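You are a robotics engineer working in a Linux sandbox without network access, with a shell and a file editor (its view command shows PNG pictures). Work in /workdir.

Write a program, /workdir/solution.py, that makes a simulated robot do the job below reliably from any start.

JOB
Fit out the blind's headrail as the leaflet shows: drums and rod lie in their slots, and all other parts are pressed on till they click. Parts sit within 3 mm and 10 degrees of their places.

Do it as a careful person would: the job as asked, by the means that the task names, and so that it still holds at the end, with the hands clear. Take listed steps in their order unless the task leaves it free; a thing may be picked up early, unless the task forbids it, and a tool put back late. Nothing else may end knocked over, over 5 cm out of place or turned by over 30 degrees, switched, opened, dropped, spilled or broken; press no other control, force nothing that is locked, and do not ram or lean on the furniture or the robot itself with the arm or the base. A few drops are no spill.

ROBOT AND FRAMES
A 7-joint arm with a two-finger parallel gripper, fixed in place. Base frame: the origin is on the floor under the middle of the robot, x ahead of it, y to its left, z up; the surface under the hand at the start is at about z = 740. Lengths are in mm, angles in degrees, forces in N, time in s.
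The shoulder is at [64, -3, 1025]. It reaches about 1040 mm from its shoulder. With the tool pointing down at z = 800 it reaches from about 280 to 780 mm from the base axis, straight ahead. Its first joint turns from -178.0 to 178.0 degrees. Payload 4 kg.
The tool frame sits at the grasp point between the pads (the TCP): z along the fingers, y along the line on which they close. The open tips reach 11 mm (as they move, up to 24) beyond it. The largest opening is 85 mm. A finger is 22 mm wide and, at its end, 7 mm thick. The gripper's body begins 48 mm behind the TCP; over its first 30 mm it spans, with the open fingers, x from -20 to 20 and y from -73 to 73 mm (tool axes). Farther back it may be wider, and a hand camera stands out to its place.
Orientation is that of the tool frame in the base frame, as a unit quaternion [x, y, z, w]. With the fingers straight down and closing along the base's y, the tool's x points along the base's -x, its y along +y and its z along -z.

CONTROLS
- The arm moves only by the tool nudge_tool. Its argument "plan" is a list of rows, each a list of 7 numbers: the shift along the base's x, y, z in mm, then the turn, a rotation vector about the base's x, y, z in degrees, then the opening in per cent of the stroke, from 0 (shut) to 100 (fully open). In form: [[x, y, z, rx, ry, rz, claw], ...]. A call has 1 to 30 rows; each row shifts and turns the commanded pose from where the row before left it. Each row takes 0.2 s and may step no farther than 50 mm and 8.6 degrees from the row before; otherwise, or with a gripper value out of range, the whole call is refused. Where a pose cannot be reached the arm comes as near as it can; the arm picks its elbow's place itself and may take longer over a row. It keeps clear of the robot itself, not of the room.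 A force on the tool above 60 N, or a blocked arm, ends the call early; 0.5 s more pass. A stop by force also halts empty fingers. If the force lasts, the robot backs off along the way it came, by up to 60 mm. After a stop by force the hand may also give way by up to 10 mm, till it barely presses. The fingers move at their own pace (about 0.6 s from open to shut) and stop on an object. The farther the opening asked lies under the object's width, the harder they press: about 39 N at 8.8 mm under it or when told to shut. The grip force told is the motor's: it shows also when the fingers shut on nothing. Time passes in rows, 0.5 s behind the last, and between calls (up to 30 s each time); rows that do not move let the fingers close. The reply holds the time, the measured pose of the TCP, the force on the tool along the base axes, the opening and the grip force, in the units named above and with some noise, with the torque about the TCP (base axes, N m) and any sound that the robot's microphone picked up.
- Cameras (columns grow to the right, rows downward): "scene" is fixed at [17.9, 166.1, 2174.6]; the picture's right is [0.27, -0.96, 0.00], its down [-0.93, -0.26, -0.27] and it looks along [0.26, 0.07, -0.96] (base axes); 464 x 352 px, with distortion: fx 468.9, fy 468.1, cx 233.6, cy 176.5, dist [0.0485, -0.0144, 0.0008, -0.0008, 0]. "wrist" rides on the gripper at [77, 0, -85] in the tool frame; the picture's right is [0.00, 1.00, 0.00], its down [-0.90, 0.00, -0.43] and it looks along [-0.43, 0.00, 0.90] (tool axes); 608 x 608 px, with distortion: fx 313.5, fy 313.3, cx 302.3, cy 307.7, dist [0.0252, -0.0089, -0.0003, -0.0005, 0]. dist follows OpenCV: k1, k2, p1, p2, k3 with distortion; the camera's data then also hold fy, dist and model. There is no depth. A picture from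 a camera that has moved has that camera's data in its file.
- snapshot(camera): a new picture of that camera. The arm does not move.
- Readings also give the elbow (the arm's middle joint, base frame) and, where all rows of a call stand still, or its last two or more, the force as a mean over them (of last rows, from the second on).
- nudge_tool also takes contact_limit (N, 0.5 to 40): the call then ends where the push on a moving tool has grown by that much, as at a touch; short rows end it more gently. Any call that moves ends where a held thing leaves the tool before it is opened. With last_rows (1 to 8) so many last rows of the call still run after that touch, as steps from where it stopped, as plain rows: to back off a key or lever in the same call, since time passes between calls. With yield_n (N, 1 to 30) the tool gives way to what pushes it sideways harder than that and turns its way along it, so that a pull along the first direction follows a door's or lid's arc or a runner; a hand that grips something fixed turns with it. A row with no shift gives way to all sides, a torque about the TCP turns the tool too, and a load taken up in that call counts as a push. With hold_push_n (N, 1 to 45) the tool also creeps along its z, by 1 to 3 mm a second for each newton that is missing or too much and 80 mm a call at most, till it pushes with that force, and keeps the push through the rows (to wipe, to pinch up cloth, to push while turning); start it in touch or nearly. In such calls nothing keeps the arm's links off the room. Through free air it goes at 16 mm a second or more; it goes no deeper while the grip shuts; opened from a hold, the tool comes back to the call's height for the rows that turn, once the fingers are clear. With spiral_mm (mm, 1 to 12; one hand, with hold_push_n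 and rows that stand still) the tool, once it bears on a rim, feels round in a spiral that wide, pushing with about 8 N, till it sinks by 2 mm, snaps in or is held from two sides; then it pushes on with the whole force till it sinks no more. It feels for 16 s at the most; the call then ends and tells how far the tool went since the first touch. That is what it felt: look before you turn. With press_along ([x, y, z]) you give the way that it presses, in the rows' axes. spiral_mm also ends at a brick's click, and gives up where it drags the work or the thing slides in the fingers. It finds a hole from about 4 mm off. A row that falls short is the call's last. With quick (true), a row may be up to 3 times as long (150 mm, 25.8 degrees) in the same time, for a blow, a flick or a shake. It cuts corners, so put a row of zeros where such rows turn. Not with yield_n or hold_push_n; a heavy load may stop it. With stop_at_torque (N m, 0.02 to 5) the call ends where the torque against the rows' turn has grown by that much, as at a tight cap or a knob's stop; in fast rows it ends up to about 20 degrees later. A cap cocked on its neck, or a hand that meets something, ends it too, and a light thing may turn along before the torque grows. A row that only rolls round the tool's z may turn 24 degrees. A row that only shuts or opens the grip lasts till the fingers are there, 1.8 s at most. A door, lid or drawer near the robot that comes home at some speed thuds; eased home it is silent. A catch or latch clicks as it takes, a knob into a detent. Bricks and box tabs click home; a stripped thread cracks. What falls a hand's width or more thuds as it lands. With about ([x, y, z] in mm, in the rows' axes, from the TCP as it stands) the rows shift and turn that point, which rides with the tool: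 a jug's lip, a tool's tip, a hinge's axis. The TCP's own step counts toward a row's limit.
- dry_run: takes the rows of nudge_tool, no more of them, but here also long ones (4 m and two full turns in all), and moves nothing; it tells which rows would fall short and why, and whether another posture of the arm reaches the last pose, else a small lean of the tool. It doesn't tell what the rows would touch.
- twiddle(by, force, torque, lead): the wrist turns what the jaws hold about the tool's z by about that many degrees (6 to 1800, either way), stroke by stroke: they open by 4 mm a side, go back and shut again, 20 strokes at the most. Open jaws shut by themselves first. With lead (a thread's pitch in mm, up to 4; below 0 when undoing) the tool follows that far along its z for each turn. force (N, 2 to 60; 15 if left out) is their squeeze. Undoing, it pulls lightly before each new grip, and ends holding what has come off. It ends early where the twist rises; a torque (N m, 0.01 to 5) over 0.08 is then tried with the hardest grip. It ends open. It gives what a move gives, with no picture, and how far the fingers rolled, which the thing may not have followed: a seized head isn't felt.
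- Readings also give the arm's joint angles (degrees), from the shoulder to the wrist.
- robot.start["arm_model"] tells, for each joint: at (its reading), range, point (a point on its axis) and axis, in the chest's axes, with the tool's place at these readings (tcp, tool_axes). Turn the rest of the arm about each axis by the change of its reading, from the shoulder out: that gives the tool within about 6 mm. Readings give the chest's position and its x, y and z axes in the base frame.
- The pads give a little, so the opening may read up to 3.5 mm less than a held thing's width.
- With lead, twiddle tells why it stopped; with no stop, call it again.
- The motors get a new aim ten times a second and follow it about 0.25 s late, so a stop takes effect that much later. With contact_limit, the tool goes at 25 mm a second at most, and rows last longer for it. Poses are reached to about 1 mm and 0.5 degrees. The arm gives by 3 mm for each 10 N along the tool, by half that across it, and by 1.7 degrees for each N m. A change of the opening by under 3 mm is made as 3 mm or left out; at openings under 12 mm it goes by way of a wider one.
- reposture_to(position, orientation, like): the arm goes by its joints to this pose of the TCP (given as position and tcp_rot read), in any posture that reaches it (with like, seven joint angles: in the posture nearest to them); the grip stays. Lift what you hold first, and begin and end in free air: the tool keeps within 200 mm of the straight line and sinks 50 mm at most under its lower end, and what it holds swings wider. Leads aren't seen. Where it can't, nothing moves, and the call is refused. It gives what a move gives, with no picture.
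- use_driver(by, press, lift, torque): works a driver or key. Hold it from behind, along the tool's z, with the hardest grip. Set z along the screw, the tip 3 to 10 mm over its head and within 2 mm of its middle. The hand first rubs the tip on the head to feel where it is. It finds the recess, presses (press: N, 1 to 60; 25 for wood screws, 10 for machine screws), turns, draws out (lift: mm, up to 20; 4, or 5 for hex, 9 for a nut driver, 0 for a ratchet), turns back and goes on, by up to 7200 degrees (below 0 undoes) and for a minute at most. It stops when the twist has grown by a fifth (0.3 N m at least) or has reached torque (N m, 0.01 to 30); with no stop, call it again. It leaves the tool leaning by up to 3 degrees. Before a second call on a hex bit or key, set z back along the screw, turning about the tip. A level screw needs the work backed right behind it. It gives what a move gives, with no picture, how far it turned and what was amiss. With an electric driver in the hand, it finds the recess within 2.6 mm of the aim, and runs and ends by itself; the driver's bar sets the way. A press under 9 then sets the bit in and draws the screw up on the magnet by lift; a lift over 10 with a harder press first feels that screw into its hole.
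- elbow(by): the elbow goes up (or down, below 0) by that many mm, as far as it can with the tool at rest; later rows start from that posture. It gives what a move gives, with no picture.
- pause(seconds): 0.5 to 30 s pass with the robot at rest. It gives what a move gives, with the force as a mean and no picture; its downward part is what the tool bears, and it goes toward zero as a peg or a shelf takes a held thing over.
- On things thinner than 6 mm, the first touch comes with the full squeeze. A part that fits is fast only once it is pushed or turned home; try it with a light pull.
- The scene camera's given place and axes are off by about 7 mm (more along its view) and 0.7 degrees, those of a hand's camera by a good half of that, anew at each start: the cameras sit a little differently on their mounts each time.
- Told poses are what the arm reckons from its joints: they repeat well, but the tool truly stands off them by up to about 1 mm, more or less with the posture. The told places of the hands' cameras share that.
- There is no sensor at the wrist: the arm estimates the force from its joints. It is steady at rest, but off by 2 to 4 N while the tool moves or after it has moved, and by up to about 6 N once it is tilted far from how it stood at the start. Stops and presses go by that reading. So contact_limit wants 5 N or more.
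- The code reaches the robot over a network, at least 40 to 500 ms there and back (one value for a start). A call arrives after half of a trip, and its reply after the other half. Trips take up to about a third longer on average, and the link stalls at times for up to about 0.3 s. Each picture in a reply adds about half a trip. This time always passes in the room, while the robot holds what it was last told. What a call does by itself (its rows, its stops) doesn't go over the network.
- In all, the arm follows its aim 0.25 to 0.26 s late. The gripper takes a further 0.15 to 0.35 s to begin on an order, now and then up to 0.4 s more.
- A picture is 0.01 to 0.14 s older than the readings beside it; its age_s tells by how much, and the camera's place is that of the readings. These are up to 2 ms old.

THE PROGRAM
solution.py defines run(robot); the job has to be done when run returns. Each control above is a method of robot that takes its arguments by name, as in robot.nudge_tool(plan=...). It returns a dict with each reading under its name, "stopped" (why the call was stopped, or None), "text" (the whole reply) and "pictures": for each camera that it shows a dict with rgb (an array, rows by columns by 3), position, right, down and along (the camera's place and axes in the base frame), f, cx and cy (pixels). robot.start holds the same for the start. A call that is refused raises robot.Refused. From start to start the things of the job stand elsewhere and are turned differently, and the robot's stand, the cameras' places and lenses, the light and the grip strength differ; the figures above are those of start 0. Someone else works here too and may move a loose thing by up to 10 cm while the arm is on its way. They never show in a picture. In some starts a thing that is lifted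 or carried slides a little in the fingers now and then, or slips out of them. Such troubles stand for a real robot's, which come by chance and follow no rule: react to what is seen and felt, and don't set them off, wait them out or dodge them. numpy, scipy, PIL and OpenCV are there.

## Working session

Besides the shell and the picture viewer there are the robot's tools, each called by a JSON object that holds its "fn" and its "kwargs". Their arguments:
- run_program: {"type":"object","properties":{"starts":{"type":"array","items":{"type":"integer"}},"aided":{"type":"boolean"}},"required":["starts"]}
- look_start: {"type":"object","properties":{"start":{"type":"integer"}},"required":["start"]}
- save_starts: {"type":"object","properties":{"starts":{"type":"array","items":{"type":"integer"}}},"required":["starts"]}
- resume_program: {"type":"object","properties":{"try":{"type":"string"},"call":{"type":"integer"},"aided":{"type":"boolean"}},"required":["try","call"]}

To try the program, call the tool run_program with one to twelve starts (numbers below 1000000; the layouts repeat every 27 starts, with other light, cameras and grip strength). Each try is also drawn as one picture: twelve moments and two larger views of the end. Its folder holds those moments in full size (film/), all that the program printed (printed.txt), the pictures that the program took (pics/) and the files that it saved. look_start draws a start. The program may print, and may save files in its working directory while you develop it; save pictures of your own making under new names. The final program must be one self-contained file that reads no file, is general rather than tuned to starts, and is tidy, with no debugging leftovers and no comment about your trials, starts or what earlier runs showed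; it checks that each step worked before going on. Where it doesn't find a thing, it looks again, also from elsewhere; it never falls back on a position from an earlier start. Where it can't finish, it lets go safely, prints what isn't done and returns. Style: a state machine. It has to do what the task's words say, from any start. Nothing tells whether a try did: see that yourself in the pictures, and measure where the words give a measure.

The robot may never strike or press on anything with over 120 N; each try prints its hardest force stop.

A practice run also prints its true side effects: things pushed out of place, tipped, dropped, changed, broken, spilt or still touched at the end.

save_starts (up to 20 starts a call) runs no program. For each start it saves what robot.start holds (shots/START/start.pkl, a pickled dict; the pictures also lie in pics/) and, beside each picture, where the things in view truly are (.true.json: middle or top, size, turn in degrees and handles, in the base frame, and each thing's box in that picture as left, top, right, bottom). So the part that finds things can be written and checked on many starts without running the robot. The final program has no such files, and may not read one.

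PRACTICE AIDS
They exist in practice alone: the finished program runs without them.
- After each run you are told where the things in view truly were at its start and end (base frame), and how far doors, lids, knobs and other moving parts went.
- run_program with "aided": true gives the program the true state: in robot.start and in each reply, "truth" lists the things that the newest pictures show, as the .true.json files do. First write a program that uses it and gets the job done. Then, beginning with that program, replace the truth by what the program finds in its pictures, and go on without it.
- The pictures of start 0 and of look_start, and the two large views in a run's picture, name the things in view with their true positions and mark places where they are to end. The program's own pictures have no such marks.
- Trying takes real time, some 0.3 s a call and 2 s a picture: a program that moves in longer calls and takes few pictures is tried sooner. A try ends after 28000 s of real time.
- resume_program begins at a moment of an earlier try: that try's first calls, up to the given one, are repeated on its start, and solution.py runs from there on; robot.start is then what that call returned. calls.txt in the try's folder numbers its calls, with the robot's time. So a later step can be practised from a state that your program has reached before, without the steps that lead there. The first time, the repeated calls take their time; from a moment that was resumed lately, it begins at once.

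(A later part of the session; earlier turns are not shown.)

```bash
cd /workdir; wc -l src/*.py; cat src/00_head.py src/70_job.py
```

```text
   101 src/00_head.py
   238 src/10_shapes.py
   221 src/20_view.py
   104 src/30_scene.py
   309 src/40_parts.py
    43 src/45_heights.py
   133 src/47_world.py
   181 src/50_arm.py
    99 src/55_pilot.py
   295 src/60_planner.py
   411 src/70_job.py
  2135 total
"""Fit out a blind's headrail.

The program finds the rail, calibrates the hand camera on the rail and the finger pads, and
surveys the table. It then fits the parts in the leaflet's order: each is stood upright if it
lies otherwise, taken from above, lined up with its seat by sight, put in and checked.

Lengths are in mm, angles in degrees, and poses are 4 x 4 matrices in the base frame.
The rail's frame has its origin on the table under the rail's middle, x from the TILT end to
the LOCK end and y to the back. A part's frame has the same axes when it sits in the rail, and
its origin in the middle of its underside.
"""
import collections
import enum
import functools
import itertools
from dataclasses import dataclass

import cv2
import numpy as np
from numpy.linalg import inv, norm
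from scipy.spatial import ConvexHull
from scipy.spatial.transform import Rotation

TABLE = 740.0
X, Y, Z = np.eye(3)


class Trouble(Exception):
    """A step did not work out."""


# ------------------------------------------------------------------------------------ geometry

def unit(v):
    v = np.asarray(v, float)
    return v / norm(v, axis=-1, keepdims=True)


def shift(*offset):
    pose = np.eye(4)
    pose[:3, 3] = np.hstack(offset)
    return pose


def turn(vector):
    """The pose that turns by a rotation vector."""
    pose = np.eye(4)
    pose[:3, :3] = cv2.Rodrigues(np.radians(np.asarray(vector, float)))[0]
    return pose


def frame(origin, z, x):
    """The pose with this z axis and an x axis as near as possible to the given one."""
    z = unit(z)
    x = unit(x - z * np.dot(x, z))
    pose = shift(origin)
    pose[:3, :3] = np.c_[x, np.cross(z, x), z]
    return pose


def apply(pose, points):
    return np.asarray(points, float) @ pose[:3, :3].T + pose[:3, 3]


def raised(pose, height):
    return shift(0, 0, height) @ pose


def twist(step):
    """The pose for a shift and a rotation vector, given as six numbers."""
    return shift(step[:3]) @ turn(step[3:])


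def difference(start, end):
    """The shift and the rotation vector from one pose to another, in their common axes."""
    rotation = Rotation.from_matrix(end[:3, :3] @ start[:3, :3].T)
    return np.r_[end[:3, 3] - start[:3, 3], rotation.as_rotvec(degrees=True)]


def moved(pose, way):
    """A pose after a shift and a turn about its own origin, given as in difference()."""
    return shift(way[:3]) @ turned(pose, way[3:], pose[:3, 3])


def turned(pose, vector, point):
    """A pose after a turn about a point."""
    return shift(point) @ turn(vector) @ shift(-point) @ pose


def angle_between(a, b):
    return np.degrees(np.arccos(np.clip(np.dot(unit(a), unit(b)), -1, 1)))


def span(low, high, step):
    """Evenly spaced values from low to high, at most a step apart."""
    return np.linspace(low, high, int(np.ceil((high - low) / step - 1e-9)) + 1)


def grid(*axes):
    return np.stack(np.meshgrid(*axes, indexing='ij'), -1).reshape(-1, len(axes))



# ------------------------------------------------------------------------------ state machine

class State(enum.Enum):
    """Each state is a method of Job, which returns the next state or raises Trouble."""
    FIND_RAIL = 'find_rail'
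    SURVEY = 'survey'
    CHOOSE = 'choose'
    SEARCH = 'search'
    EXAMINE = 'examine'
    APPROACH = 'approach'
    GRASP = 'grasp'
    CARRY = 'carry'
    SET_DOWN = 'set_down'
    LINE_UP = 'line_up'
    INSERT = 'insert'
    VERIFY = 'verify'
    RECOVER = 'recover'
    INSPECT = 'inspect'
    GIVE_UP = 'give_up'
    PARK = 'park'
    DONE = 'done'


class Job:
    TROUBLES_PER_SEAT = 14
    DITHER = (0, 0), (0, 0.8), (0, -0.8), (0, 1.6), (0, -1.6), (1.2, 0), (-1.2, 0)      # along and across the rail

    def __init__(self, robot):
        self.arm, self.world = Arm(robot), World()
        self.pilot, self.planner = Pilot(self.arm, self.world), Planner(self.world, self.arm.kinematics)
        pictures = robot.start['pictures']
        self.views = [View(pictures['scene']), View(pictures['wrist'], self.arm.mount, self.arm.opening)]
        self.kind = self.seat = self.part = self.plan = self.goal = self.width = self.spill = None
        self.held = None            # the pose in the tool's frame of the part in the hand
        self.sure = True            # whether that pose can be trusted
        self.troubles = collections.Counter()       # for each seat
        self.bad_spots = []         # where parts lay that gave trouble
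        self.clicks = 0             # how many had been heard before the part went in

    def run(self):
        state = State.FIND_RAIL
        while state is not State.DONE:
            try:
                state = getattr(self, state.value)()
            except (Trouble, self.arm.robot.Refused) as trouble:
                print(f'{self.kind.name if self.kind else "start"}: {trouble}')
                self.troubles[self.seat] += 1
                self.bad_spots += [self.part.middle] if self.part else []
                state = State.RECOVER if self.tries < self.TROUBLES_PER_SEAT else State.GIVE_UP

    @property
    def tries(self):
        return self.troubles[self.seat]

    @property
    def load(self):
        return apply(self.held, self.kind.shape.skin(6)) if self.held is not None else Pilot.NOTHING

    # ---- getting to know the table

    def find_rail(self):
        world, (scene, first) = self.world, self.views[:2]
        locate_pads([first])
        world.rail = search_rail(self.views)
        if world.rail is None:
            heading = turn(Z * (0, 45, -45, 90, -90)[self.tries % 5])
            self.views += filter(None, [self.pilot.look_at(apply(heading, [550, 0, TABLE]), 550)])
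            raise Trouble('the rail is not in sight')
        view = self.pilot.look_at(apply(world.rail, [0, 60, 0]), 500, leans=(15, 0, 30))
        if view is None:
            raise Trouble('there is no view of the rail')
        yaws = [world.rail @ turn(Z * yaw) for yaw in span(-2.4, 2.4, 0.4)]
        rail = seek([first, view], RAIL, yaws, grid(span(-40, 40, 2.5), span(-40, 40, 2.5), [0]))
        world.rail, support = calibrate([first, view], rail)
        if support.mean() < 0.4:
            self.views.append(view)
            raise Trouble('what was taken for the rail is something else')
        leaflet = search_leaflet([scene, first, view], world.rail @ shift(0, 285, 0), 450, 165, 45, 10)
        world.leaflet = search_leaflet([view], leaflet, 30, 30, 5, 2)
        self.views = [view, first]
        return State.SURVEY

    def survey(self):
        world, views = self.world, []
        for x, y, side in ((-420, -150, 0), (-140, -150, 90), (140, -150, -90), (420, -150, 0),
                           (420, 150, 0), (140, 110, 0), (-140, 110, 0), (-420, 150, 0)):
            turns = sorted((0, 40, -40, 90, -90), key=lambda yaw: abs(yaw - side))
            views += filter(None, [self.pilot.look_at(apply(world.rail, [x, y, 0]), 330, turns=turns)])
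        world.rail, _ = calibrate(self.views + views, world.rail)
        world.learn_wood(self.views + views)
        world.locate_rod(self.views[:1] + views)
        for view in views:
            world.observe(view)
        return State.CHOOSE

    def choose(self):
        if not self.world.open_seats():
            return State.INSPECT
        (self.kind, self.seat), self.part = self.world.open_seats()[0], None
        parts = self.world.loose(self.kind)
        if not parts:
            return State.SEARCH
        place = apply(self.world.rail, self.seat)
        self.part = min(parts, key=lambda part: (
            sum(norm(part.middle - spot) < 20 for spot in self.bad_spots), part.match.edges < 0.55,
            turns_left(part.up), norm(part.middle - place)))
        return State.APPROACH if self.part.examined else State.EXAMINE

    def search(self):
        """Look all over the table for a part of the kind that is next."""
        world, side = self.world, (0, 90, -90)[self.tries % 3]
        spots, distance = grid(span(-540, 540, 220), span(-200, 340, 180), [0]), 300
        if self.kind is ROD:
            spots, distance = grid((0, -150, 150), (100, -100), [0]), 480
        spots = apply(world.rail, spots)
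        while len(spots) and not world.loose(self.kind):
            nearest = norm(spots - self.arm.pose[:3, 3], axis=1).argmin()
            turns = sorted((0, 40, -40, 90, -90), key=lambda yaw: abs(yaw - side))
            view = self.pilot.look_at(spots[nearest], distance, turns=turns)
            if view and self.kind is ROD:
                world.locate_rod([view])
            elif view:
                world.observe(view)
            spots = np.delete(spots, nearest, axis=0)
        if not world.loose(self.kind):
            raise Trouble('none is to be seen')
        return State.CHOOSE

    def examine(self):
        """Take a close look at the chosen part, to tell how it lies."""
        world, part = self.world, self.part
        if part.kind is ROD:
            ends = apply(part.pose, [-190 * X, 190 * X])
            views = [self.pilot.look_at(part.middle, 420, leans=(35, 20)),
                     *(self.pilot.look_at(end, 210) for end in ends)]
            part = world.locate_rod([view for view in views if view])
            if part is None or part.match.edges < 0.5:
                raise Trouble('it is not where it was seen')
            part.examined = True
            return State.CHOOSE
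        turns = np.roll((0, 90, -90, 40, -40), -self.tries).tolist()
        view = self.pilot.look_at(part.middle, 185, turns=turns)
        world.parts.remove(part)
        if view is None:
            raise Trouble('there is no close view of it')
        world.observe(view)
        found = [other for other in world.loose(part.kind) if norm(other.middle - part.middle) < 40]
        for other in found:
            other.examined = other.match.good
        if not any(other.examined for other in found):
            raise Trouble('it does not lie as it was seen before')
        return State.CHOOSE

    # ---- taking a part

    def approach(self):
        """Choose a grip, go over the part, and see that it still lies as planned."""
        arm, world, part = self.arm, self.world, self.part
        for self.plan in itertools.islice(self.planner.plans(part, self.seat), 6):
            tool = part.pose @ self.plan.grip.tool
            arm.set_fingers(self.plan.grip.width + self.plan.room.slack)
            if self.pilot.travel(self.pilot.over(tool), self.plan.path):
                break
        else:
            raise Trouble('the hand cannot get at it')
        before = part.pose
        world.observe(arm.look())
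        if part not in world.parts or norm(difference(before, part.pose) * [1, 1, 1, 0.5, 0.5, 0.5]) > 5:
            raise Trouble('it has moved')
        if not Site(world, part, part.pose).admits(self.plan.grip, ROOMS[-1]):
            raise Trouble('something is in the way')
        return State.GRASP

    def grasp(self):
        arm, part, grip = self.arm, self.part, self.plan.grip
        tool = part.pose @ grip.tool
        arm.align(tool)
        arm.move(self.pilot.over(tool, clearance=6, floor=TABLE), pace=12)
        arm.move(tool, pace=4, contact_limit=10)
        if norm(difference(arm.pose, tool)[:3]) > 2:
            part.examined = False
            raise Trouble('the fingers met something on their way down')
        arm.set_fingers(0)
        if not -3 < arm.opening - grip.width < 3 if grip.flat else arm.opening < 4:
            arm.set_fingers(grip.width + self.plan.room.slack)
            part.examined = False
            raise Trouble('the fingers did not shut on it as planned')
        error = difference(np.eye(4), inv(arm.pose) @ tool)
        self.width, self.held = arm.opening, twist(error * [1, 0, 1, 0, 1, 0]) @ inv(grip.tool)
        self.sure = not part.rough
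        self.world.parts.remove(part)
        arm.step(3, pace=1.5)
        arm.move(shift(self.planner.sidestep(part), 3) @ arm.aim, pace=2)
        self.pilot.rise(self.load)
        self.check_hold()
        return State.CARRY

    def check_hold(self):
        if self.arm.stopped:
            self.arm.run([np.zeros(6)] * 4)
        if self.arm.opening < min(0.5 * self.width, 3.5):
            self.spill, self.held = apply(self.arm.pose @ self.held, self.kind.shape.centre), None
            raise Trouble('it slipped out of the fingers')

    def track(self):
        """See how the part sits in the fingers now. Returns the view."""
        self.check_hold()
        view = self.arm.look()
        evidence = self.world.evidence(view)
        seen = evidence.held_part(Part(self.kind, view.tool @ self.held), self.world.near(view.eye))
        held = inv(view.tool) @ seen.pose
        if self.kind is ROD:        # its ends are out of sight, and a small tilt does not show
            change = difference(np.eye(4), inv(self.held) @ held)
            held = self.held @ twist(change * [0, 1, 1, 0, abs(change[4]) > 4, 1])
        if seen.match.edges > 0.45:
            self.held = held
        self.sure &= seen.match.edges > self.kind.least_edges - 0.03 * self.tries
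        return view

    def grip_as_it_is(self):
        return Grip(inv(self.held), self.width, 0, self.plan.grip.flat)

    def plan_holds(self):
        return (self.sure or not self.plan.seat) and self.planner.still_suits(self.plan, self.grip_as_it_is())

    def carry(self):
        """Take the part over its target. If the grip no longer suits that, choose another."""
        for _ in range(4):
            tool = self.plan.target @ inv(self.held)
            arrived = self.pilot.travel(self.pilot.over(tool, self.load), [tool], self.load)
            self.check_hold()
            if not arrived:
                raise Trouble('the hand cannot get to where it is to go')
            view = self.track()
            self.world.observe(view, [(self.kind.shape, view.tool @ self.held)])
            if not self.plan_holds():
                self.troubles[self.seat] += bool(self.plan.seat)
                self.plan_set_down()
            elif norm(difference(tool, self.plan.target @ inv(self.held))[3:]) < 15:
                return State.LINE_UP if self.plan.seat else State.SET_DOWN
        raise Trouble('it keeps moving in the fingers')

    def plan_set_down(self):
        self.plan = self.planner.set_down(Part(self.kind, self.arm.pose @ self.held), self.grip_as_it_is())
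        if self.plan is None:
            raise Trouble('there is no place to set it down')

    def let_go(self, slack):
        """Open the fingers and go up. The part stays where it is."""
        self.check_hold()
        self.part = Part(self.kind, self.arm.pose @ self.held, self.part.match)
        self.world.parts.append(self.part)
        self.held = None
        self.arm.set_fingers(self.width + slack)
        self.arm.step(10, pace=4)
        self.pilot.rise()

    def set_down(self):
        arm, target = self.arm, self.plan.target
        tool = target @ inv(self.held)
        arm.align(tool)
        if arm.move(raised(tool, 6), pace=5, contact_limit=9):
            arm.move(raised(tool, -1.5), pace=1.5, contact_limit=6)
        if arm.pose[2, 3] - tool[2, 3] > (15 if self.sure else 45):
            raise Trouble('it touched down too early')
        self.let_go(ROOMS[0].slack)
        self.part.pose = shift((self.part.middle - apply(target, self.kind.shape.centre)) * [1, 1, 0]) @ target
        self.world.observe(arm.look())
        return State.CHOOSE

    # ---- fitting it

    def rail_as_seen(self, view, held=()):
        """The rail's pose, fitted to its nearest edges, which makes up for the arm's small errors."""
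        others = [*self.world.bodies()[3:], *held]
        return fit([view], RAIL, self.world.rail, (1, 1, 0.5, 0.05, 0.05, 0.1), self.world.rail, others,
                   (4, 3, 2, 1.5), 260)[0]

    def line_up(self):
        """Bring the part just over its seat, by sight."""
        arm, world = self.arm, self.world
        seat = inv(world.rail) @ self.plan.target
        self.goal = self.plan.target @ inv(self.held)
        for _ in range(3):
            arm.align(self.goal)
            arm.move(self.pilot.over(self.goal, self.load, 7, TABLE), pace=5, rest=1, contact_limit=10)
            view = self.track()
            if not self.plan_holds():
                raise Trouble('it has moved in the fingers')
            self.goal = self.rail_as_seen(view, [(self.kind.shape, view.tool @ self.held)]) @ seat @ inv(self.held)
            if norm(difference(arm.pose, self.goal)[[0, 1, 3, 4, 5]]) < 1.5:
                break
        arm.align(self.goal)
        return State.INSERT

    def insert(self):
        """Lower the part into its seat. Where it catches, try a little aside."""
        arm, axes = self.arm, self.world.rail[:3, :2]
        axes = axes * -np.sign(self.goal[:3, 0] @ axes)     # away from the hand's camera first
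        self.clicks, idle = arm.clicks, arm.force[2]
        for offset in self.DITHER:
            goal = shift(axes @ offset) @ self.goal
            if any(offset):
                arm.step(5, pace=2.5)
                arm.align(goal)
            if self.lower(goal) and (not self.kind.pressed or self.press(idle)):
                self.let_go(RAIL_ROOMS[0].slack)
                return State.VERIFY
        self.sure &= self.kind is not ROD       # it may have slid along itself
        raise Trouble('it does not go in')

    def lower(self, goal):
        """Go down until the part touches something. Tells whether it is as good as home."""
        arm = self.arm
        if arm.aim[2, 3] < goal[2, 3] + 16 or arm.move(raised(goal, 14), pace=3, contact_limit=8):
            arm.move(raised(goal, -1), pace=1.5, contact_limit=7)
        self.check_hold()
        return arm.pose[2, 3] - goal[2, 3] < 4.5

    def press(self, idle):
        """Press down bit by bit until it clicks, then ease off. Tells whether the part is fast."""
        arm, top, pushed = self.arm, self.arm.pose[2, 3], 0
        while arm.clicks == self.clicks and arm.force[2] - idle < 38 and pushed < 24 and not (pushed and arm.stopped):
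            arm.run([[0, 0, -1, 0, 0, 0]] * 2 + [np.zeros(6)] * 2)
            pushed += 2
        if pushed:
            arm.run([[0, 0, (pushed - top + arm.pose[2, 3]) / 2, 0, 0, 0]] * 2 + [np.zeros(6)] * 2)
        return arm.clicks > self.clicks or not arm.step(8, pace=1.5, contact_limit=8)

    def verify(self):
        """See that the part lies in its seat. A click vouches for one that is hard to see."""
        part, target = self.part, self.plan.target
        if part.kind is ROD:
            self.check_rod(part, target)
        elif not self.lies_at(part, target, self.arm.look()) and self.arm.clicks == self.clicks:
            raise Trouble('it does not lie in its seat')
        part.pose, part.seat = target, self.seat
        return State.CHOOSE

    def lies_at(self, part, target, view):
        shape, world = part.kind.shape, self.world
        expected = self.rail_as_seen(view) @ inv(world.rail) @ target
        seen, support = fit([view], shape, expected, (1.5, 1.5, 1.5, 3, 3, 3), target, world.near(part.middle, part), (4, 3, 2, 1.5))
        off = norm(apply(seen, shape.corners) - apply(expected, shape.corners), axis=1).max()
        return off < 4.5 and support.sum() > 0.45 * len(support) + 5

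    def check_rod(self, rod, target):
        """The rod hardly shows in the rail, so its seat is compared with the other ways that it
        could lie: with one end up on the cord lock, on the lock's roller, or on the tilt gear."""
        views = [self.pilot.look_at(end, 170, leans=(25, 35, 15)) for end in apply(target, [-180 * X, 180 * X])]
        if None in views:
            raise Trouble('there is no view of it in its seat')
        seat, others = self.world.rail @ shift(self.seat), self.world.near(rod.middle, rod)
        poses = [seat @ shift(along, 0, (left + right) / 2) @ turn(Y * np.degrees((left - right) / 434))
                 for along, left, right in ((0, 0, 0), (5, 0, 11.5), (10, 0, 24), (-8, 26, -2))]
        scores = [fit(views, ROD.shape, pose, (2, 0.5, 1.5, 0.01, 0.2, 0.1), seat, others, (3, 2, 2, 1.5))[1].mean()
                  for pose in poses]
        if scores[0] < max(scores) - 0.05:
            rod.pose, rod.examined, rod.rough = poses[np.argmax(scores)], True, True
            raise Trouble('it does not lie in its slots')

    # ---- when something has gone wrong, and at the end

    def recover(self):
        if self.world.leaflet is None:
            return State.FIND_RAIL
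        if self.held is not None:
            self.check_hold()
        self.pilot.rise(self.load)
        if self.held is not None:
            self.track()
            if self.plan is None or self.tries % 3 == 0 or not self.plan.seat:
                self.plan_set_down()
            return State.CARRY
        if self.spill is not None:
            spill, self.spill = self.spill, None
            view = self.pilot.look_at(np.r_[spill[:2], TABLE], 280)
            if view:
                self.world.observe(view)
        return State.CHOOSE

    def inspect(self):
        for x in (-200, 0, 200):
            self.pilot.look_at(apply(self.world.rail, [x, 0, 40]), 200)
        return State.PARK

    def give_up(self):
        """Leave what the hand holds on the table, or else on whatever is under it."""
        print('Not done:', ', '.join(kind.name for kind, _ in self.world.open_seats()))
        if self.held is not None:
            try:
                self.pilot.rise(self.load)
                self.plan_set_down()
                self.carry()
                self.set_down()
            except Trouble:
                if self.held is not None:
                    self.arm.step(TABLE - apply(self.arm.aim, self.load)[:, 2].min(), pace=5, contact_limit=8)
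                    self.arm.set_fingers(self.width + RAIL_ROOMS[0].slack)
        return State.PARK

    def park(self):
        self.pilot.rise()
        self.arm.step(60)
        return State.DONE


def run(robot):
    Job(robot).run()
```

```bash
cd /workdir; cat src/10_shapes.py src/20_view.py
```

```text
# -------------------------------------------------------------------------------------- shapes

def prism(profile, low, high, axis=0):
    """A convex profile drawn out along an axis, as its two rings of corners."""
    profile = np.array(profile, float)
    return np.array([np.insert(profile, axis, end, axis=1) for end in (low, high)])


def box(x0, x1, y0, y1, z0, z1):
    return prism([(y0, z0), (y1, z0), (y1, z1), (y0, z1)], x0, x1)


def ring(radius, a=0.0, b=0.0, sides=8):
    """A regular polygon whose sides lie at this distance from the point (a, b)."""
    angles = (np.arange(sides) + 0.5) * 2 * np.pi / sides
    return np.c_[np.cos(angles), np.sin(angles)] * radius / np.cos(np.pi / sides) + [a, b]


def mirrored(pieces, axis):
    return list(pieces) + [piece * (1 - 2 * np.eye(3)[axis]) for piece in pieces]


def sides_of(loop):
    return list(zip(loop, np.roll(loop, -1, axis=0)))


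class Shape:
    """A union of convex prisms. Marks are painted outlines; trim is round and has another colour."""

    def __init__(self, pieces, step=1.5, marks=(), trim=()):
        self.body, self.trim, self.marks, self.step = pieces, list(trim), marks, step
        self.pieces = self.body + self.trim
        self.corners = np.vstack([piece.reshape(-1, 3) for piece in self.pieces])
        self.centre = (self.corners.min(0) + self.corners.max(0)) / 2
        self.radius = norm(self.corners - self.centre, axis=1).max()

    def planes(self):
        return [np.unique(ConvexHull(piece.reshape(-1, 3)).equations.round(5), axis=0)
                for piece in self.pieces]

    def sample(self, segments):
        points, ways = [np.empty((0, 3))], [np.empty((0, 3))]
        for a, b in segments:
            length = norm(b - a)
            if length > 1.5:
                count = max(1, int(length / self.step))
                points.append(a + np.outer((np.arange(count) + 0.5) / count, b - a))
                ways.append(np.tile((b - a) / length, (count, 1)))
        return np.vstack(points), np.vstack(ways)

    def edges(self):
        """Points along the creases and marks, and the edges' directions there."""
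        points, ways = self.sample([segment for a, b in self.body
                                    for segment in sides_of(a) + sides_of(b) + list(zip(a, b))])
        u = unit(np.cross(ways, [0.3, 0.5, 0.81]))
        v = np.cross(ways, u)
        filled = np.mean([self.contains(points + 0.2 * (np.cos(a) * u + np.sin(a) * v))
                          for a in np.arange(24) * np.pi / 12 + 0.01], axis=0)
        crease = (abs(filled - 0.5) > 0.07) & (filled < 0.9)
        painted, along = self.sample([side for mark in self.marks for side in sides_of(mark)])
        return np.vstack([points[crease], painted]), np.vstack([ways[crease], along])

    def skin(self, step):
        """Points all over the pieces' faces, about a step apart."""
        points = []
        for a, b in self.pieces:
            middle = a.mean(0)
            rims = [np.vstack([np.linspace(p, q, int(norm(q - p) / step) + 2)[:-1] for p, q in
                               sides_of(middle + (a - middle) * scale)])
                    for scale in 1 - np.arange(0, 1, step / norm(a - middle, axis=1).max())]
            way = b[0] - a[0]
            points += [rims[0] + way * t for t in span(0, 1, step / norm(way))]
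            points += [rim + way * t for rim in rims[1:] for t in (0, 1)]
        return np.vstack(points)

    def surface(self):
        """Points spread evenly over the outside, and the outward normals there."""
        points, normals = [], []
        for piece, planes in zip(self.pieces, self.planes):
            for plane in planes:
                face = frame(-plane[:3] * plane[3], plane[:3], np.array([0.99, 0.1, 0.1]))
                flat = apply(inv(face), piece.reshape(-1, 3))
                spots = apply(face, grid(*[np.arange(flat[:, k].min() + 0.5, flat[:, k].max(), self.step)
                                           for k in (0, 1)], [0]))
                spots = spots[(spots @ planes[:, :3].T + planes[:, 3]).max(1, initial=-1) < 0.01]
                spots = spots[~self.contains(spots + 0.1 * plane[:3])]
                points.append(spots)
                normals.append(np.tile(plane[:3], (len(spots), 1)))
        return np.vstack(points), np.vstack(normals)

    def daylight(self):
        """Directions all round, and how much light each point of the surface gets from each."""
        points, normals = self.surface
        ways = unit(np.array([w for w in grid(*[(-1, -0.4, 0.4, 1)] * 3) if abs(w).max() == 1]))
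        return ways, np.array([np.maximum(normals @ way, 0) * ~self.hides(points, 1e4 * way) for way in ways])

    def contains(self, points):
        return np.any([(points @ p[:, :3].T + p[:, 3]).max(1) < 0 for p in self.planes], axis=0)

    def hides(self, points, eye):
        """Which points the shape hides from an eye, all in the shape's frame."""
        length = norm(eye - points, axis=1)
        ways = (eye - points) / length[:, None]
        hidden = np.zeros(len(points), bool)
        near = norm(np.cross(self.centre - points, ways), axis=1) < self.radius
        points, ways, length = points[near], ways[near], length[near]
        for planes in self.planes if near.any() else ():
            rate = planes[:, :3] @ ways.T
            rate[abs(rate) < 1e-9] = 1e-9
            reach = -(planes[:, :3] @ points.T + planes[:, 3:] + 0.02) / rate
            enter = np.where(rate < 0, reach, 0).max(0)
            hidden[near] |= enter + 0.02 < np.where(rate > 0, reach, length).min(0)
        return hidden


def cradle_shape():
    horn = prism([(8.2, 14.4), (24.35, 14.4), (24.35, 30.1), (9.5, 30.1), (8.2, 28)], 13.55, 17)
    wall = [box(13.55, 17, -24.35, 24.35, 3.6, 14.4)] + mirrored([horn], 1)
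    return Shape([box(-17, 17, -24.35, 24.35, 0, 3.6)] + mirrored(wall, 0))


def gear_shape():
    foot = [(-23.2, 0), (23.2, 0), (24.5, 1.2), (24.5, 18.7), (-24.5, 18.7), (-24.5, 1.2)]
    cheek = [(3.5, 18.7), (24.5, 18.7), (24.5, 46), (5.05, 46), (3.5, 44)]
    return Shape([prism(foot, -14.95, 14.95), box(-14.95, -10.3, -3.5, 3.5, 18.7, 44.8)]
                 + mirrored([prism(cheek, -14.95, 14.95)], 1))


def lock_shape():
    return Shape([box(-15.9, 15.9, -24.35, 24.35, 0, 29.9)]
                 + mirrored([box(-15.9, 15.9, 12.8, 24.35, 29.9, 45.7)], 1),
                 trim=mirrored([prism(ring(4, 8, 38.2), -12.8, 12.8, 1)], 0))


def drum_shape():
    def slotted(r, low, high):
        flat = max(r * np.tan(np.pi / 8), 3.6)
        half = np.add([(3.5, -r), (flat, -r), (r, -flat), (r, flat), (flat, r), (3.5, r)], (0, 13.5))
        return mirrored([prism(half, low, high)], 1) + [box(low, high, -3.5, 3.5, 13.5 - r, 10.4)]
    return Shape(slotted(13.5, -12.5, 12.5) + mirrored(slotted(7.5, 12.5, 19), 0))


def clip_shape():
    leg = [(15.3, 0), (16.8, 0), (16.8, 18.25), (13.95, 18.25), (13.95, 1.8)]
    return Shape([box(-11.9, 11.9, -16.8, 16.8, 18.25, 21), box(-11.9, 11.9, -5.9, 5.9, 21, 32.65)]
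                 + mirrored([prism(leg, -11.9, 11.9)], 1))


def brace_shape():
    plate = [(-22.7, 0), (22.7, 0), (24.8, 1.9), (24.8, 47.55), (-24.8, 47.55), (-24.8, 1.9)]
    return Shape([prism(plate, -6.9, 6.9)])


def hook_shape():
    leg = [(2.95, 0), (4.9, 0), (4.9, 18), (1.8, 18), (1.8, 1.45)]
    return Shape([box(-9.9, 9.9, -4.9, 4.9, 18, 29.7), box(-9.9, 9.9, -17.95, -4.9, 0, 2.9),
                  box(-9.9, 9.9, -17.95, -15.1, 2.9, 10.75)] + mirrored([prism(leg, -9.9, 9.9)], 1))


RAIL_END, RAIL_INSIDE, RAIL_OUTSIDE, RAIL_FLOOR, RAIL_TOP = 280, 25.8, 28.4, 18, 56.8
DRUM_SEATS, GEAR_SEAT, LOCK_SEAT = (-155, 0, 155), -222, 223.5
BRACE_SEATS, HOOK_SEATS = (-269, 269), (-195, -50, 195)
ROD_STORE = (0, 107, 16)        # where the rod lies when it is on its rests


def rail_shape():
    """The rail with its ribs and labels, in its holders."""
    pieces = [box(-RAIL_END, RAIL_END, -RAIL_OUTSIDE, RAIL_OUTSIDE, 15, RAIL_FLOOR)]
    pieces += mirrored([box(-RAIL_END, RAIL_END, RAIL_INSIDE, RAIL_OUTSIDE, RAIL_FLOOR, RAIL_TOP)], 1)
    holder = [box(105, 155, -65, 65, 0, 15)] + mirrored([box(105, 155, RAIL_OUTSIDE, 40, 15, 26)], 1)
    pieces += mirrored(holder, 0)
    labels = []
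    for seats, half, label in ((DRUM_SEATS, 17, 17), ((GEAR_SEAT,), 15, 15),
                               ((LOCK_SEAT,), 16, 15.5), (BRACE_SEATS, 7, None)):
        for x in seats:
            rib = box(half + 0.4, half + 3, -12, 12, RAIL_FLOOR, RAIL_FLOOR + 7)
            pieces += [piece + X * x for piece in mirrored([rib], 0)]
            if label:
                labels.append(np.array([(x + side * label, RAIL_INSIDE - 0.1, z) for side, z
                                        in ((-1, 41), (1, 41), (1, 53.8), (-1, 53.8))]))
    rib = box(11.4, 13.2, -RAIL_OUTSIDE - 2.5, -RAIL_OUTSIDE, 38, RAIL_TOP)
    pieces += [piece + X * x for x in HOOK_SEATS for piece in mirrored([rib], 0)]
    return Shape(pieces, 3.5, labels)


RAIL = rail_shape()
RESTS = Shape(mirrored([box(142, 158, 90, 130, 0, 16)], 0) + [box(-142, 142, 118, 130, 0, 8)], 3.5)
LEAFLET = Shape([prism([(0, 0), (150, 263), (300, 0)], -211, 211)], 8)
LEAFLET_SPACE = Shape([prism([(-12, 0), (138, 275), (310, 275), (310, 0)], -222, 222)])


# ------------------------------------------------------------------------------------- gripper

def tip_depth(opening):
    """How far the finger tips stand beyond the TCP."""
    return np.sqrt(57.5 ** 2 - (opening / 2 - 5.7) ** 2) - 33.6


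def pad_pieces(opening):
    tip = tip_depth(opening)
    face = np.add([(-11, -37.4), (11, -37.4), (11, -3.4), (8, 0), (-8, 0), (-11, -3.4)], (0, tip))
    return mirrored([prism(face, opening / 2, opening / 2 + 6.8, 1)], 1)


def finger_pieces(opening):
    at = (opening / 2, tip_depth(opening))
    back = np.add([(6.8, -7), (12.5, -13), (14, -21), (6.8, -21)], at)
    knuckle = np.add([(6.8, -20), (14, -20), (30, -46), (6.8, -46)], at)
    return pad_pieces(opening) + mirrored([prism(back, -8, 8), prism(knuckle, -11, 11)], 1)


def link_pieces(opening):
    y, tip = opening / 2, tip_depth(opening)
    inner = [(y + 1, tip - 38), (y + 14, tip - 38), (y + 14, tip - 48), (22, -84), (4, -80)]
    outer = [(y + 14, tip - 38), (y + 32, tip - 46), (63 + y / 5, -58 - y / 2), (62 + y / 5, -94), (22, -94)]
    return mirrored([prism(inner, -20, 20), prism(outer, -15, 15)], 1) + [prism(ring(38), -140, -62, 2)]


WRIST_AND_CAMERAS = Shape([prism(ring(48), -360, -140, 2), box(38, 102, -25, 25, -125, -70),
                           box(40, 95, -50, 50, -190, -135)])


@functools.lru_cache(maxsize=None)
def gripper_shape(opening):
    """The gripper in the tool's frame."""
    return Shape(finger_pieces(opening) + link_pieces(opening) + WRIST_AND_CAMERAS.pieces[:1])


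@functools.lru_cache(maxsize=None)
def gripper_skin(opening):
    """Points on the fingers, and points on the rest of the hand."""
    return (Shape(finger_pieces(opening)).skin(3),
            np.vstack([Shape(link_pieces(opening)).skin(6), WRIST_AND_CAMERAS.skin(14)]))

# ------------------------------------------------------------------------------------ pictures

def camera_pose(picture):
    return frame(picture['position'], picture['along'], np.array(picture['right'], float))


class Mount:
    """Where the hand camera sits in the tool's frame: as told, and as calibrated."""

    def __init__(self, tool, picture):
        self.told = inv(tool) @ camera_pose(picture)
        self.pose = self.told.copy()


class View:
    """A picture freed of distortion. Views of the hand camera follow its calibration."""

    def __init__(self, picture, mount=None, opening=None):
        self.focal = np.array([picture['f'], picture.get('fy', picture['f'])])
        self.centre = np.array([picture['cx'], picture['cy']])
        lens = np.vstack([np.c_[np.diag(self.focal), self.centre], Z])
        rgb = np.asarray(picture['rgb'], np.uint8)
        self.size = rgb.shape[1::-1]
        maps = cv2.initUndistortRectifyMap(lens, np.array(picture.get('dist', np.zeros(5)), float),
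                                           None, lens, self.size, cv2.CV_32FC1)
        self.rgb = cv2.remap(rgb, *maps, cv2.INTER_CUBIC, borderMode=cv2.BORDER_REPLICATE)
        self.told, self.mount, self.opening = camera_pose(picture), mount, opening
        self.tool = self.told @ inv(mount.told) if mount else None

    @property
    def pose(self):
        return self.tool @ self.mount.pose if self.mount else self.told

    @property
    def eye(self):
        return self.pose[:3, 3]

    @property
    def hand(self):
        """The gripper as a list of bodies, that is, pairs of a shape and its pose."""
        return [(gripper_shape(round(self.opening, 1)), self.tool)] if self.mount else []

    def tone(self):
        return cv2.GaussianBlur(np.sqrt(self.rgb.astype(np.float32) / 255), (0, 0), 0.6)

    def soft(self):
        return cv2.GaussianBlur(self.tone.mean(2), (0, 0), 1.1)

    def logarithm(self):
        return np.log(cv2.GaussianBlur(self.rgb.astype(np.float32), (0, 0), 0.8) + 6)

    def local(self, points):
        pose = self.pose
        return (points - pose[:3, 3]) @ pose[:3, :3]

    def project(self, points):
        local = self.local(points)
        return local[..., :2] / np.maximum(local[..., 2:], 5) * self.focal + self.centre

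    def rays(self, pixels):
        plane = (np.asarray(pixels, float) - self.centre) / self.focal
        return np.insert(plane, 2, 1, axis=-1) @ self.pose[:3, :3].T

    def at_height(self, pixels, z):
        rays = self.rays(pixels)
        return self.eye + rays * (z - self.eye[2]) / np.minimum(rays[..., 2:], -1e-3)

    def frames(self, points, border=4):
        pixels = self.project(points)
        inside = (pixels > border) & (pixels < np.subtract(self.size, border + 1))
        return inside.all(-1) & (self.local(points)[..., 2] > 20)

    def shows(self, points, bodies=()):
        """Which points lie in the picture with none of these bodies before them."""
        shown = self.frames(points)
        for shape, pose in bodies:
            back = inv(pose)
            shown[shown] = ~shape.hides(apply(back, points[shown]), apply(back, self.eye))
        return shown

    def outline(self, piece, pose):
        """The convex outline of a piece in pixels, cut off just before the camera."""
        local = self.local(apply(pose, piece.reshape(-1, 3)))
        ahead, behind = local[local[:, 2] >= 10], local[local[:, 2] < 10]
        if not len(ahead):
            return None
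        cuts = [a + (b - a) * (a[2] - 10) / (a[2] - b[2]) for a in ahead for b in behind]
        local = np.vstack([ahead, *cuts])
        pixels = local[:, :2] / local[:, 2:] * self.focal + self.centre
        return cv2.convexHull(pixels.astype(np.float32))[:, 0]

    def cover(self, bodies, grow=0):
        """The pixels that these bodies cover."""
        mask = np.zeros(self.size[::-1], np.uint8)
        for shape, pose in bodies:
            for piece in shape.pieces:
                outline = self.outline(piece, pose)
                if outline is not None:
                    cv2.fillConvexPoly(mask, (outline * 8).round().astype(np.int32), 1, shift=3)
        return cv2.dilate(mask, np.ones((2 * grow + 1,) * 2, np.uint8)) > 0


def read(image, pixels, method=cv2.INTER_LINEAR):
    """An image's values at a 2-d array of pixel positions; 0 outside."""
    return cv2.remap(image, pixels.astype(np.float32), None, method)


# -------------------------------------------------------------------------------- edge fitting

class Edges:
    """The edges of a body that a view shows, matched with the steps of tone in the picture."""

    def __init__(self, view, shape, pose, others=(), within=np.inf, behind_hand=True):
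        points, ways = shape.edges
        world = apply(pose, points)
        keep = norm(world - view.eye, axis=1) < within
        keep[keep] = view.shows(world[keep], [(shape, pose), *others, *view.hand * behind_hand])
        self.view, self.points, self.ways = view, points[keep], ways[keep]

    def __len__(self):
        return len(self.points)

    def place(self, pose):
        """The points in the base frame and in the picture, and the edges' normals there."""
        world = apply(pose, self.points)
        pixels = self.view.project(world)
        along = self.view.project(world + self.ways @ pose[:3, :3].T) - pixels
        length = norm(along, axis=1) + 1e-9
        return world, pixels, np.c_[-along[:, 1], along[:, 0]] / length[:, None], length

    def match(self, pose, reach):
        """For each point: how far off the nearest strong step of tone lies, and its strength."""
        _, pixels, normals, _ = self.place(pose)
        steps = np.arange(-reach - 1.5, reach + 1.51, 0.5)
        line = pixels[:, None] + normals[:, None] * steps[:, None]
        aside = normals[:, None, ::-1] * [1, -1]
        profile = sum(read(self.view.tone, line + k * aside, cv2.INTER_CUBIC) for k in (-1, 0, 1)) / 3
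        rise = norm(profile[:, 3:] - profile[:, :-3], axis=2)
        steps = (steps[3:] + steps[:-3])[1:-1] / 2
        left, middle, right = rise[:, :-2], rise[:, 1:-1], rise[:, 2:]
        merit = np.minimum(middle, 0.15) * np.exp(-0.5 * (steps / (0.6 * reach)) ** 2)
        merit[(middle <= right) | (middle < left)] = 0
        best = np.arange(len(pixels)), merit.argmax(1)
        bend = np.minimum(left[best] - 2 * middle[best] + right[best], -1e-9)
        offsets = steps[best[1]] + 0.5 * np.clip(0.5 * (left[best] - right[best]) / bend, -1, 1)
        return offsets, np.where(merit[best] > 0, middle[best], 0)

    def equations(self, pose, reach):
        """The points, the pixels by which each moves across its edge per mm, offsets and weights."""
        world, pixels, normals, _ = self.place(pose)
        offsets, strength = self.match(pose, reach)
        view = self.view
        slope = np.c_[normals * view.focal, -(normals * (pixels - view.centre)).sum(1)]
        slope = (slope / view.local(world)[:, 2:]) @ view.pose[:3, :3].T
        return world, slope, offsets, np.clip((strength - 0.012) / 0.05, 0, 1)

    def sharpness(self, pose, offsets):
        """For each of many shifts of the body: how strongly the tone steps across its edges."""
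        world, _, normals, _ = self.place(pose)
        some = slice(None, None, len(world) // 400 + 1)
        pixels = self.view.project(world[some] + offsets[:, None])
        step = (read(self.view.soft, pixels + 2 * normals[some])
                - read(self.view.soft, pixels - 2 * normals[some]))
        return np.minimum(abs(step), 0.12).mean(1) * len(world)

    def support(self, pose):
        """For each point, from 0 to 1: how well the picture bears out the edge."""
        if not len(self):
            return np.zeros(0)
        offsets, strength = self.match(pose, 1.5)
        return np.clip((strength - 0.012) / 0.03, 0, 1) * np.exp(-0.5 * (offsets / 0.7) ** 2)


def jacobian(world, slope, pose):
    """Pixels of movement for a small shift and turn of a pose, in its own axes."""
    axes = pose[:3, :3]
    return np.c_[slope @ axes, np.radians(np.cross(world - pose[:3, 3], slope) @ axes)]


def robust_step(rows, offsets, weights, reach, strayed, spread):
    """The step that explains most offsets, for unknowns expected within a spread of 0."""
    prior = (0.8 / np.asarray(spread, float)) ** 2
    step = np.zeros(rows.shape[1])
    for scale in (0.6, 0.4, 0.3, 0.25, 0.25):
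        share = weights / (1 + ((offsets - rows @ step) / (scale * reach)) ** 2)
        step = np.linalg.solve(rows.T @ (rows * share[:, None]) + np.diag(prior),
                               rows.T @ (share * offsets) - prior * strayed)
    return step


def fit(views, shape, pose, spread, axes=None, others=(), reaches=(5, 3, 2, 1.5), within=np.inf):
    """Fit a body to the edges in some views. The spread tells how far it may be off in its six
    freedoms along these axes. Returns the pose and the support of its edges."""
    axes = np.eye(4) if axes is None else axes
    strayed, edges = np.zeros(6), []
    for count, reach in enumerate(reaches):
        if count % 2 == 0:
            edges = [e for e in (Edges(view, shape, pose, others, within) for view in views) if len(e)]
        if not edges:
            return pose, np.zeros(0)
        world, slope, offsets, weights = map(np.concatenate, zip(*[e.equations(pose, reach) for e in edges]))
        pivot = frame(apply(pose, shape.centre), axes[:3, 2], axes[:3, 0])
        step = robust_step(jacobian(world, slope, pivot), offsets, weights, reach, strayed, spread)
        strayed += step
        pose = pivot @ twist(step) @ inv(pivot) @ pose
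    return pose, np.concatenate([e.support(pose) for e in edges])


def seek(views, shape, poses, offsets, others=()):
    """Of some poses of a body, each under many shifts, the one whose edges are sharpest."""
    edges = [e for e in (Edges(view, shape, poses[len(poses) // 2], others) for view in views) if len(e)]
    if not edges:
        return poses[len(poses) // 2]
    scores = np.array([sum(e.sharpness(pose, offsets) for e in edges) for pose in poses])
    pose, offset = np.unravel_index(scores.argmax(), scores.shape)
    return shift(offsets[offset]) @ poses[pose]
```

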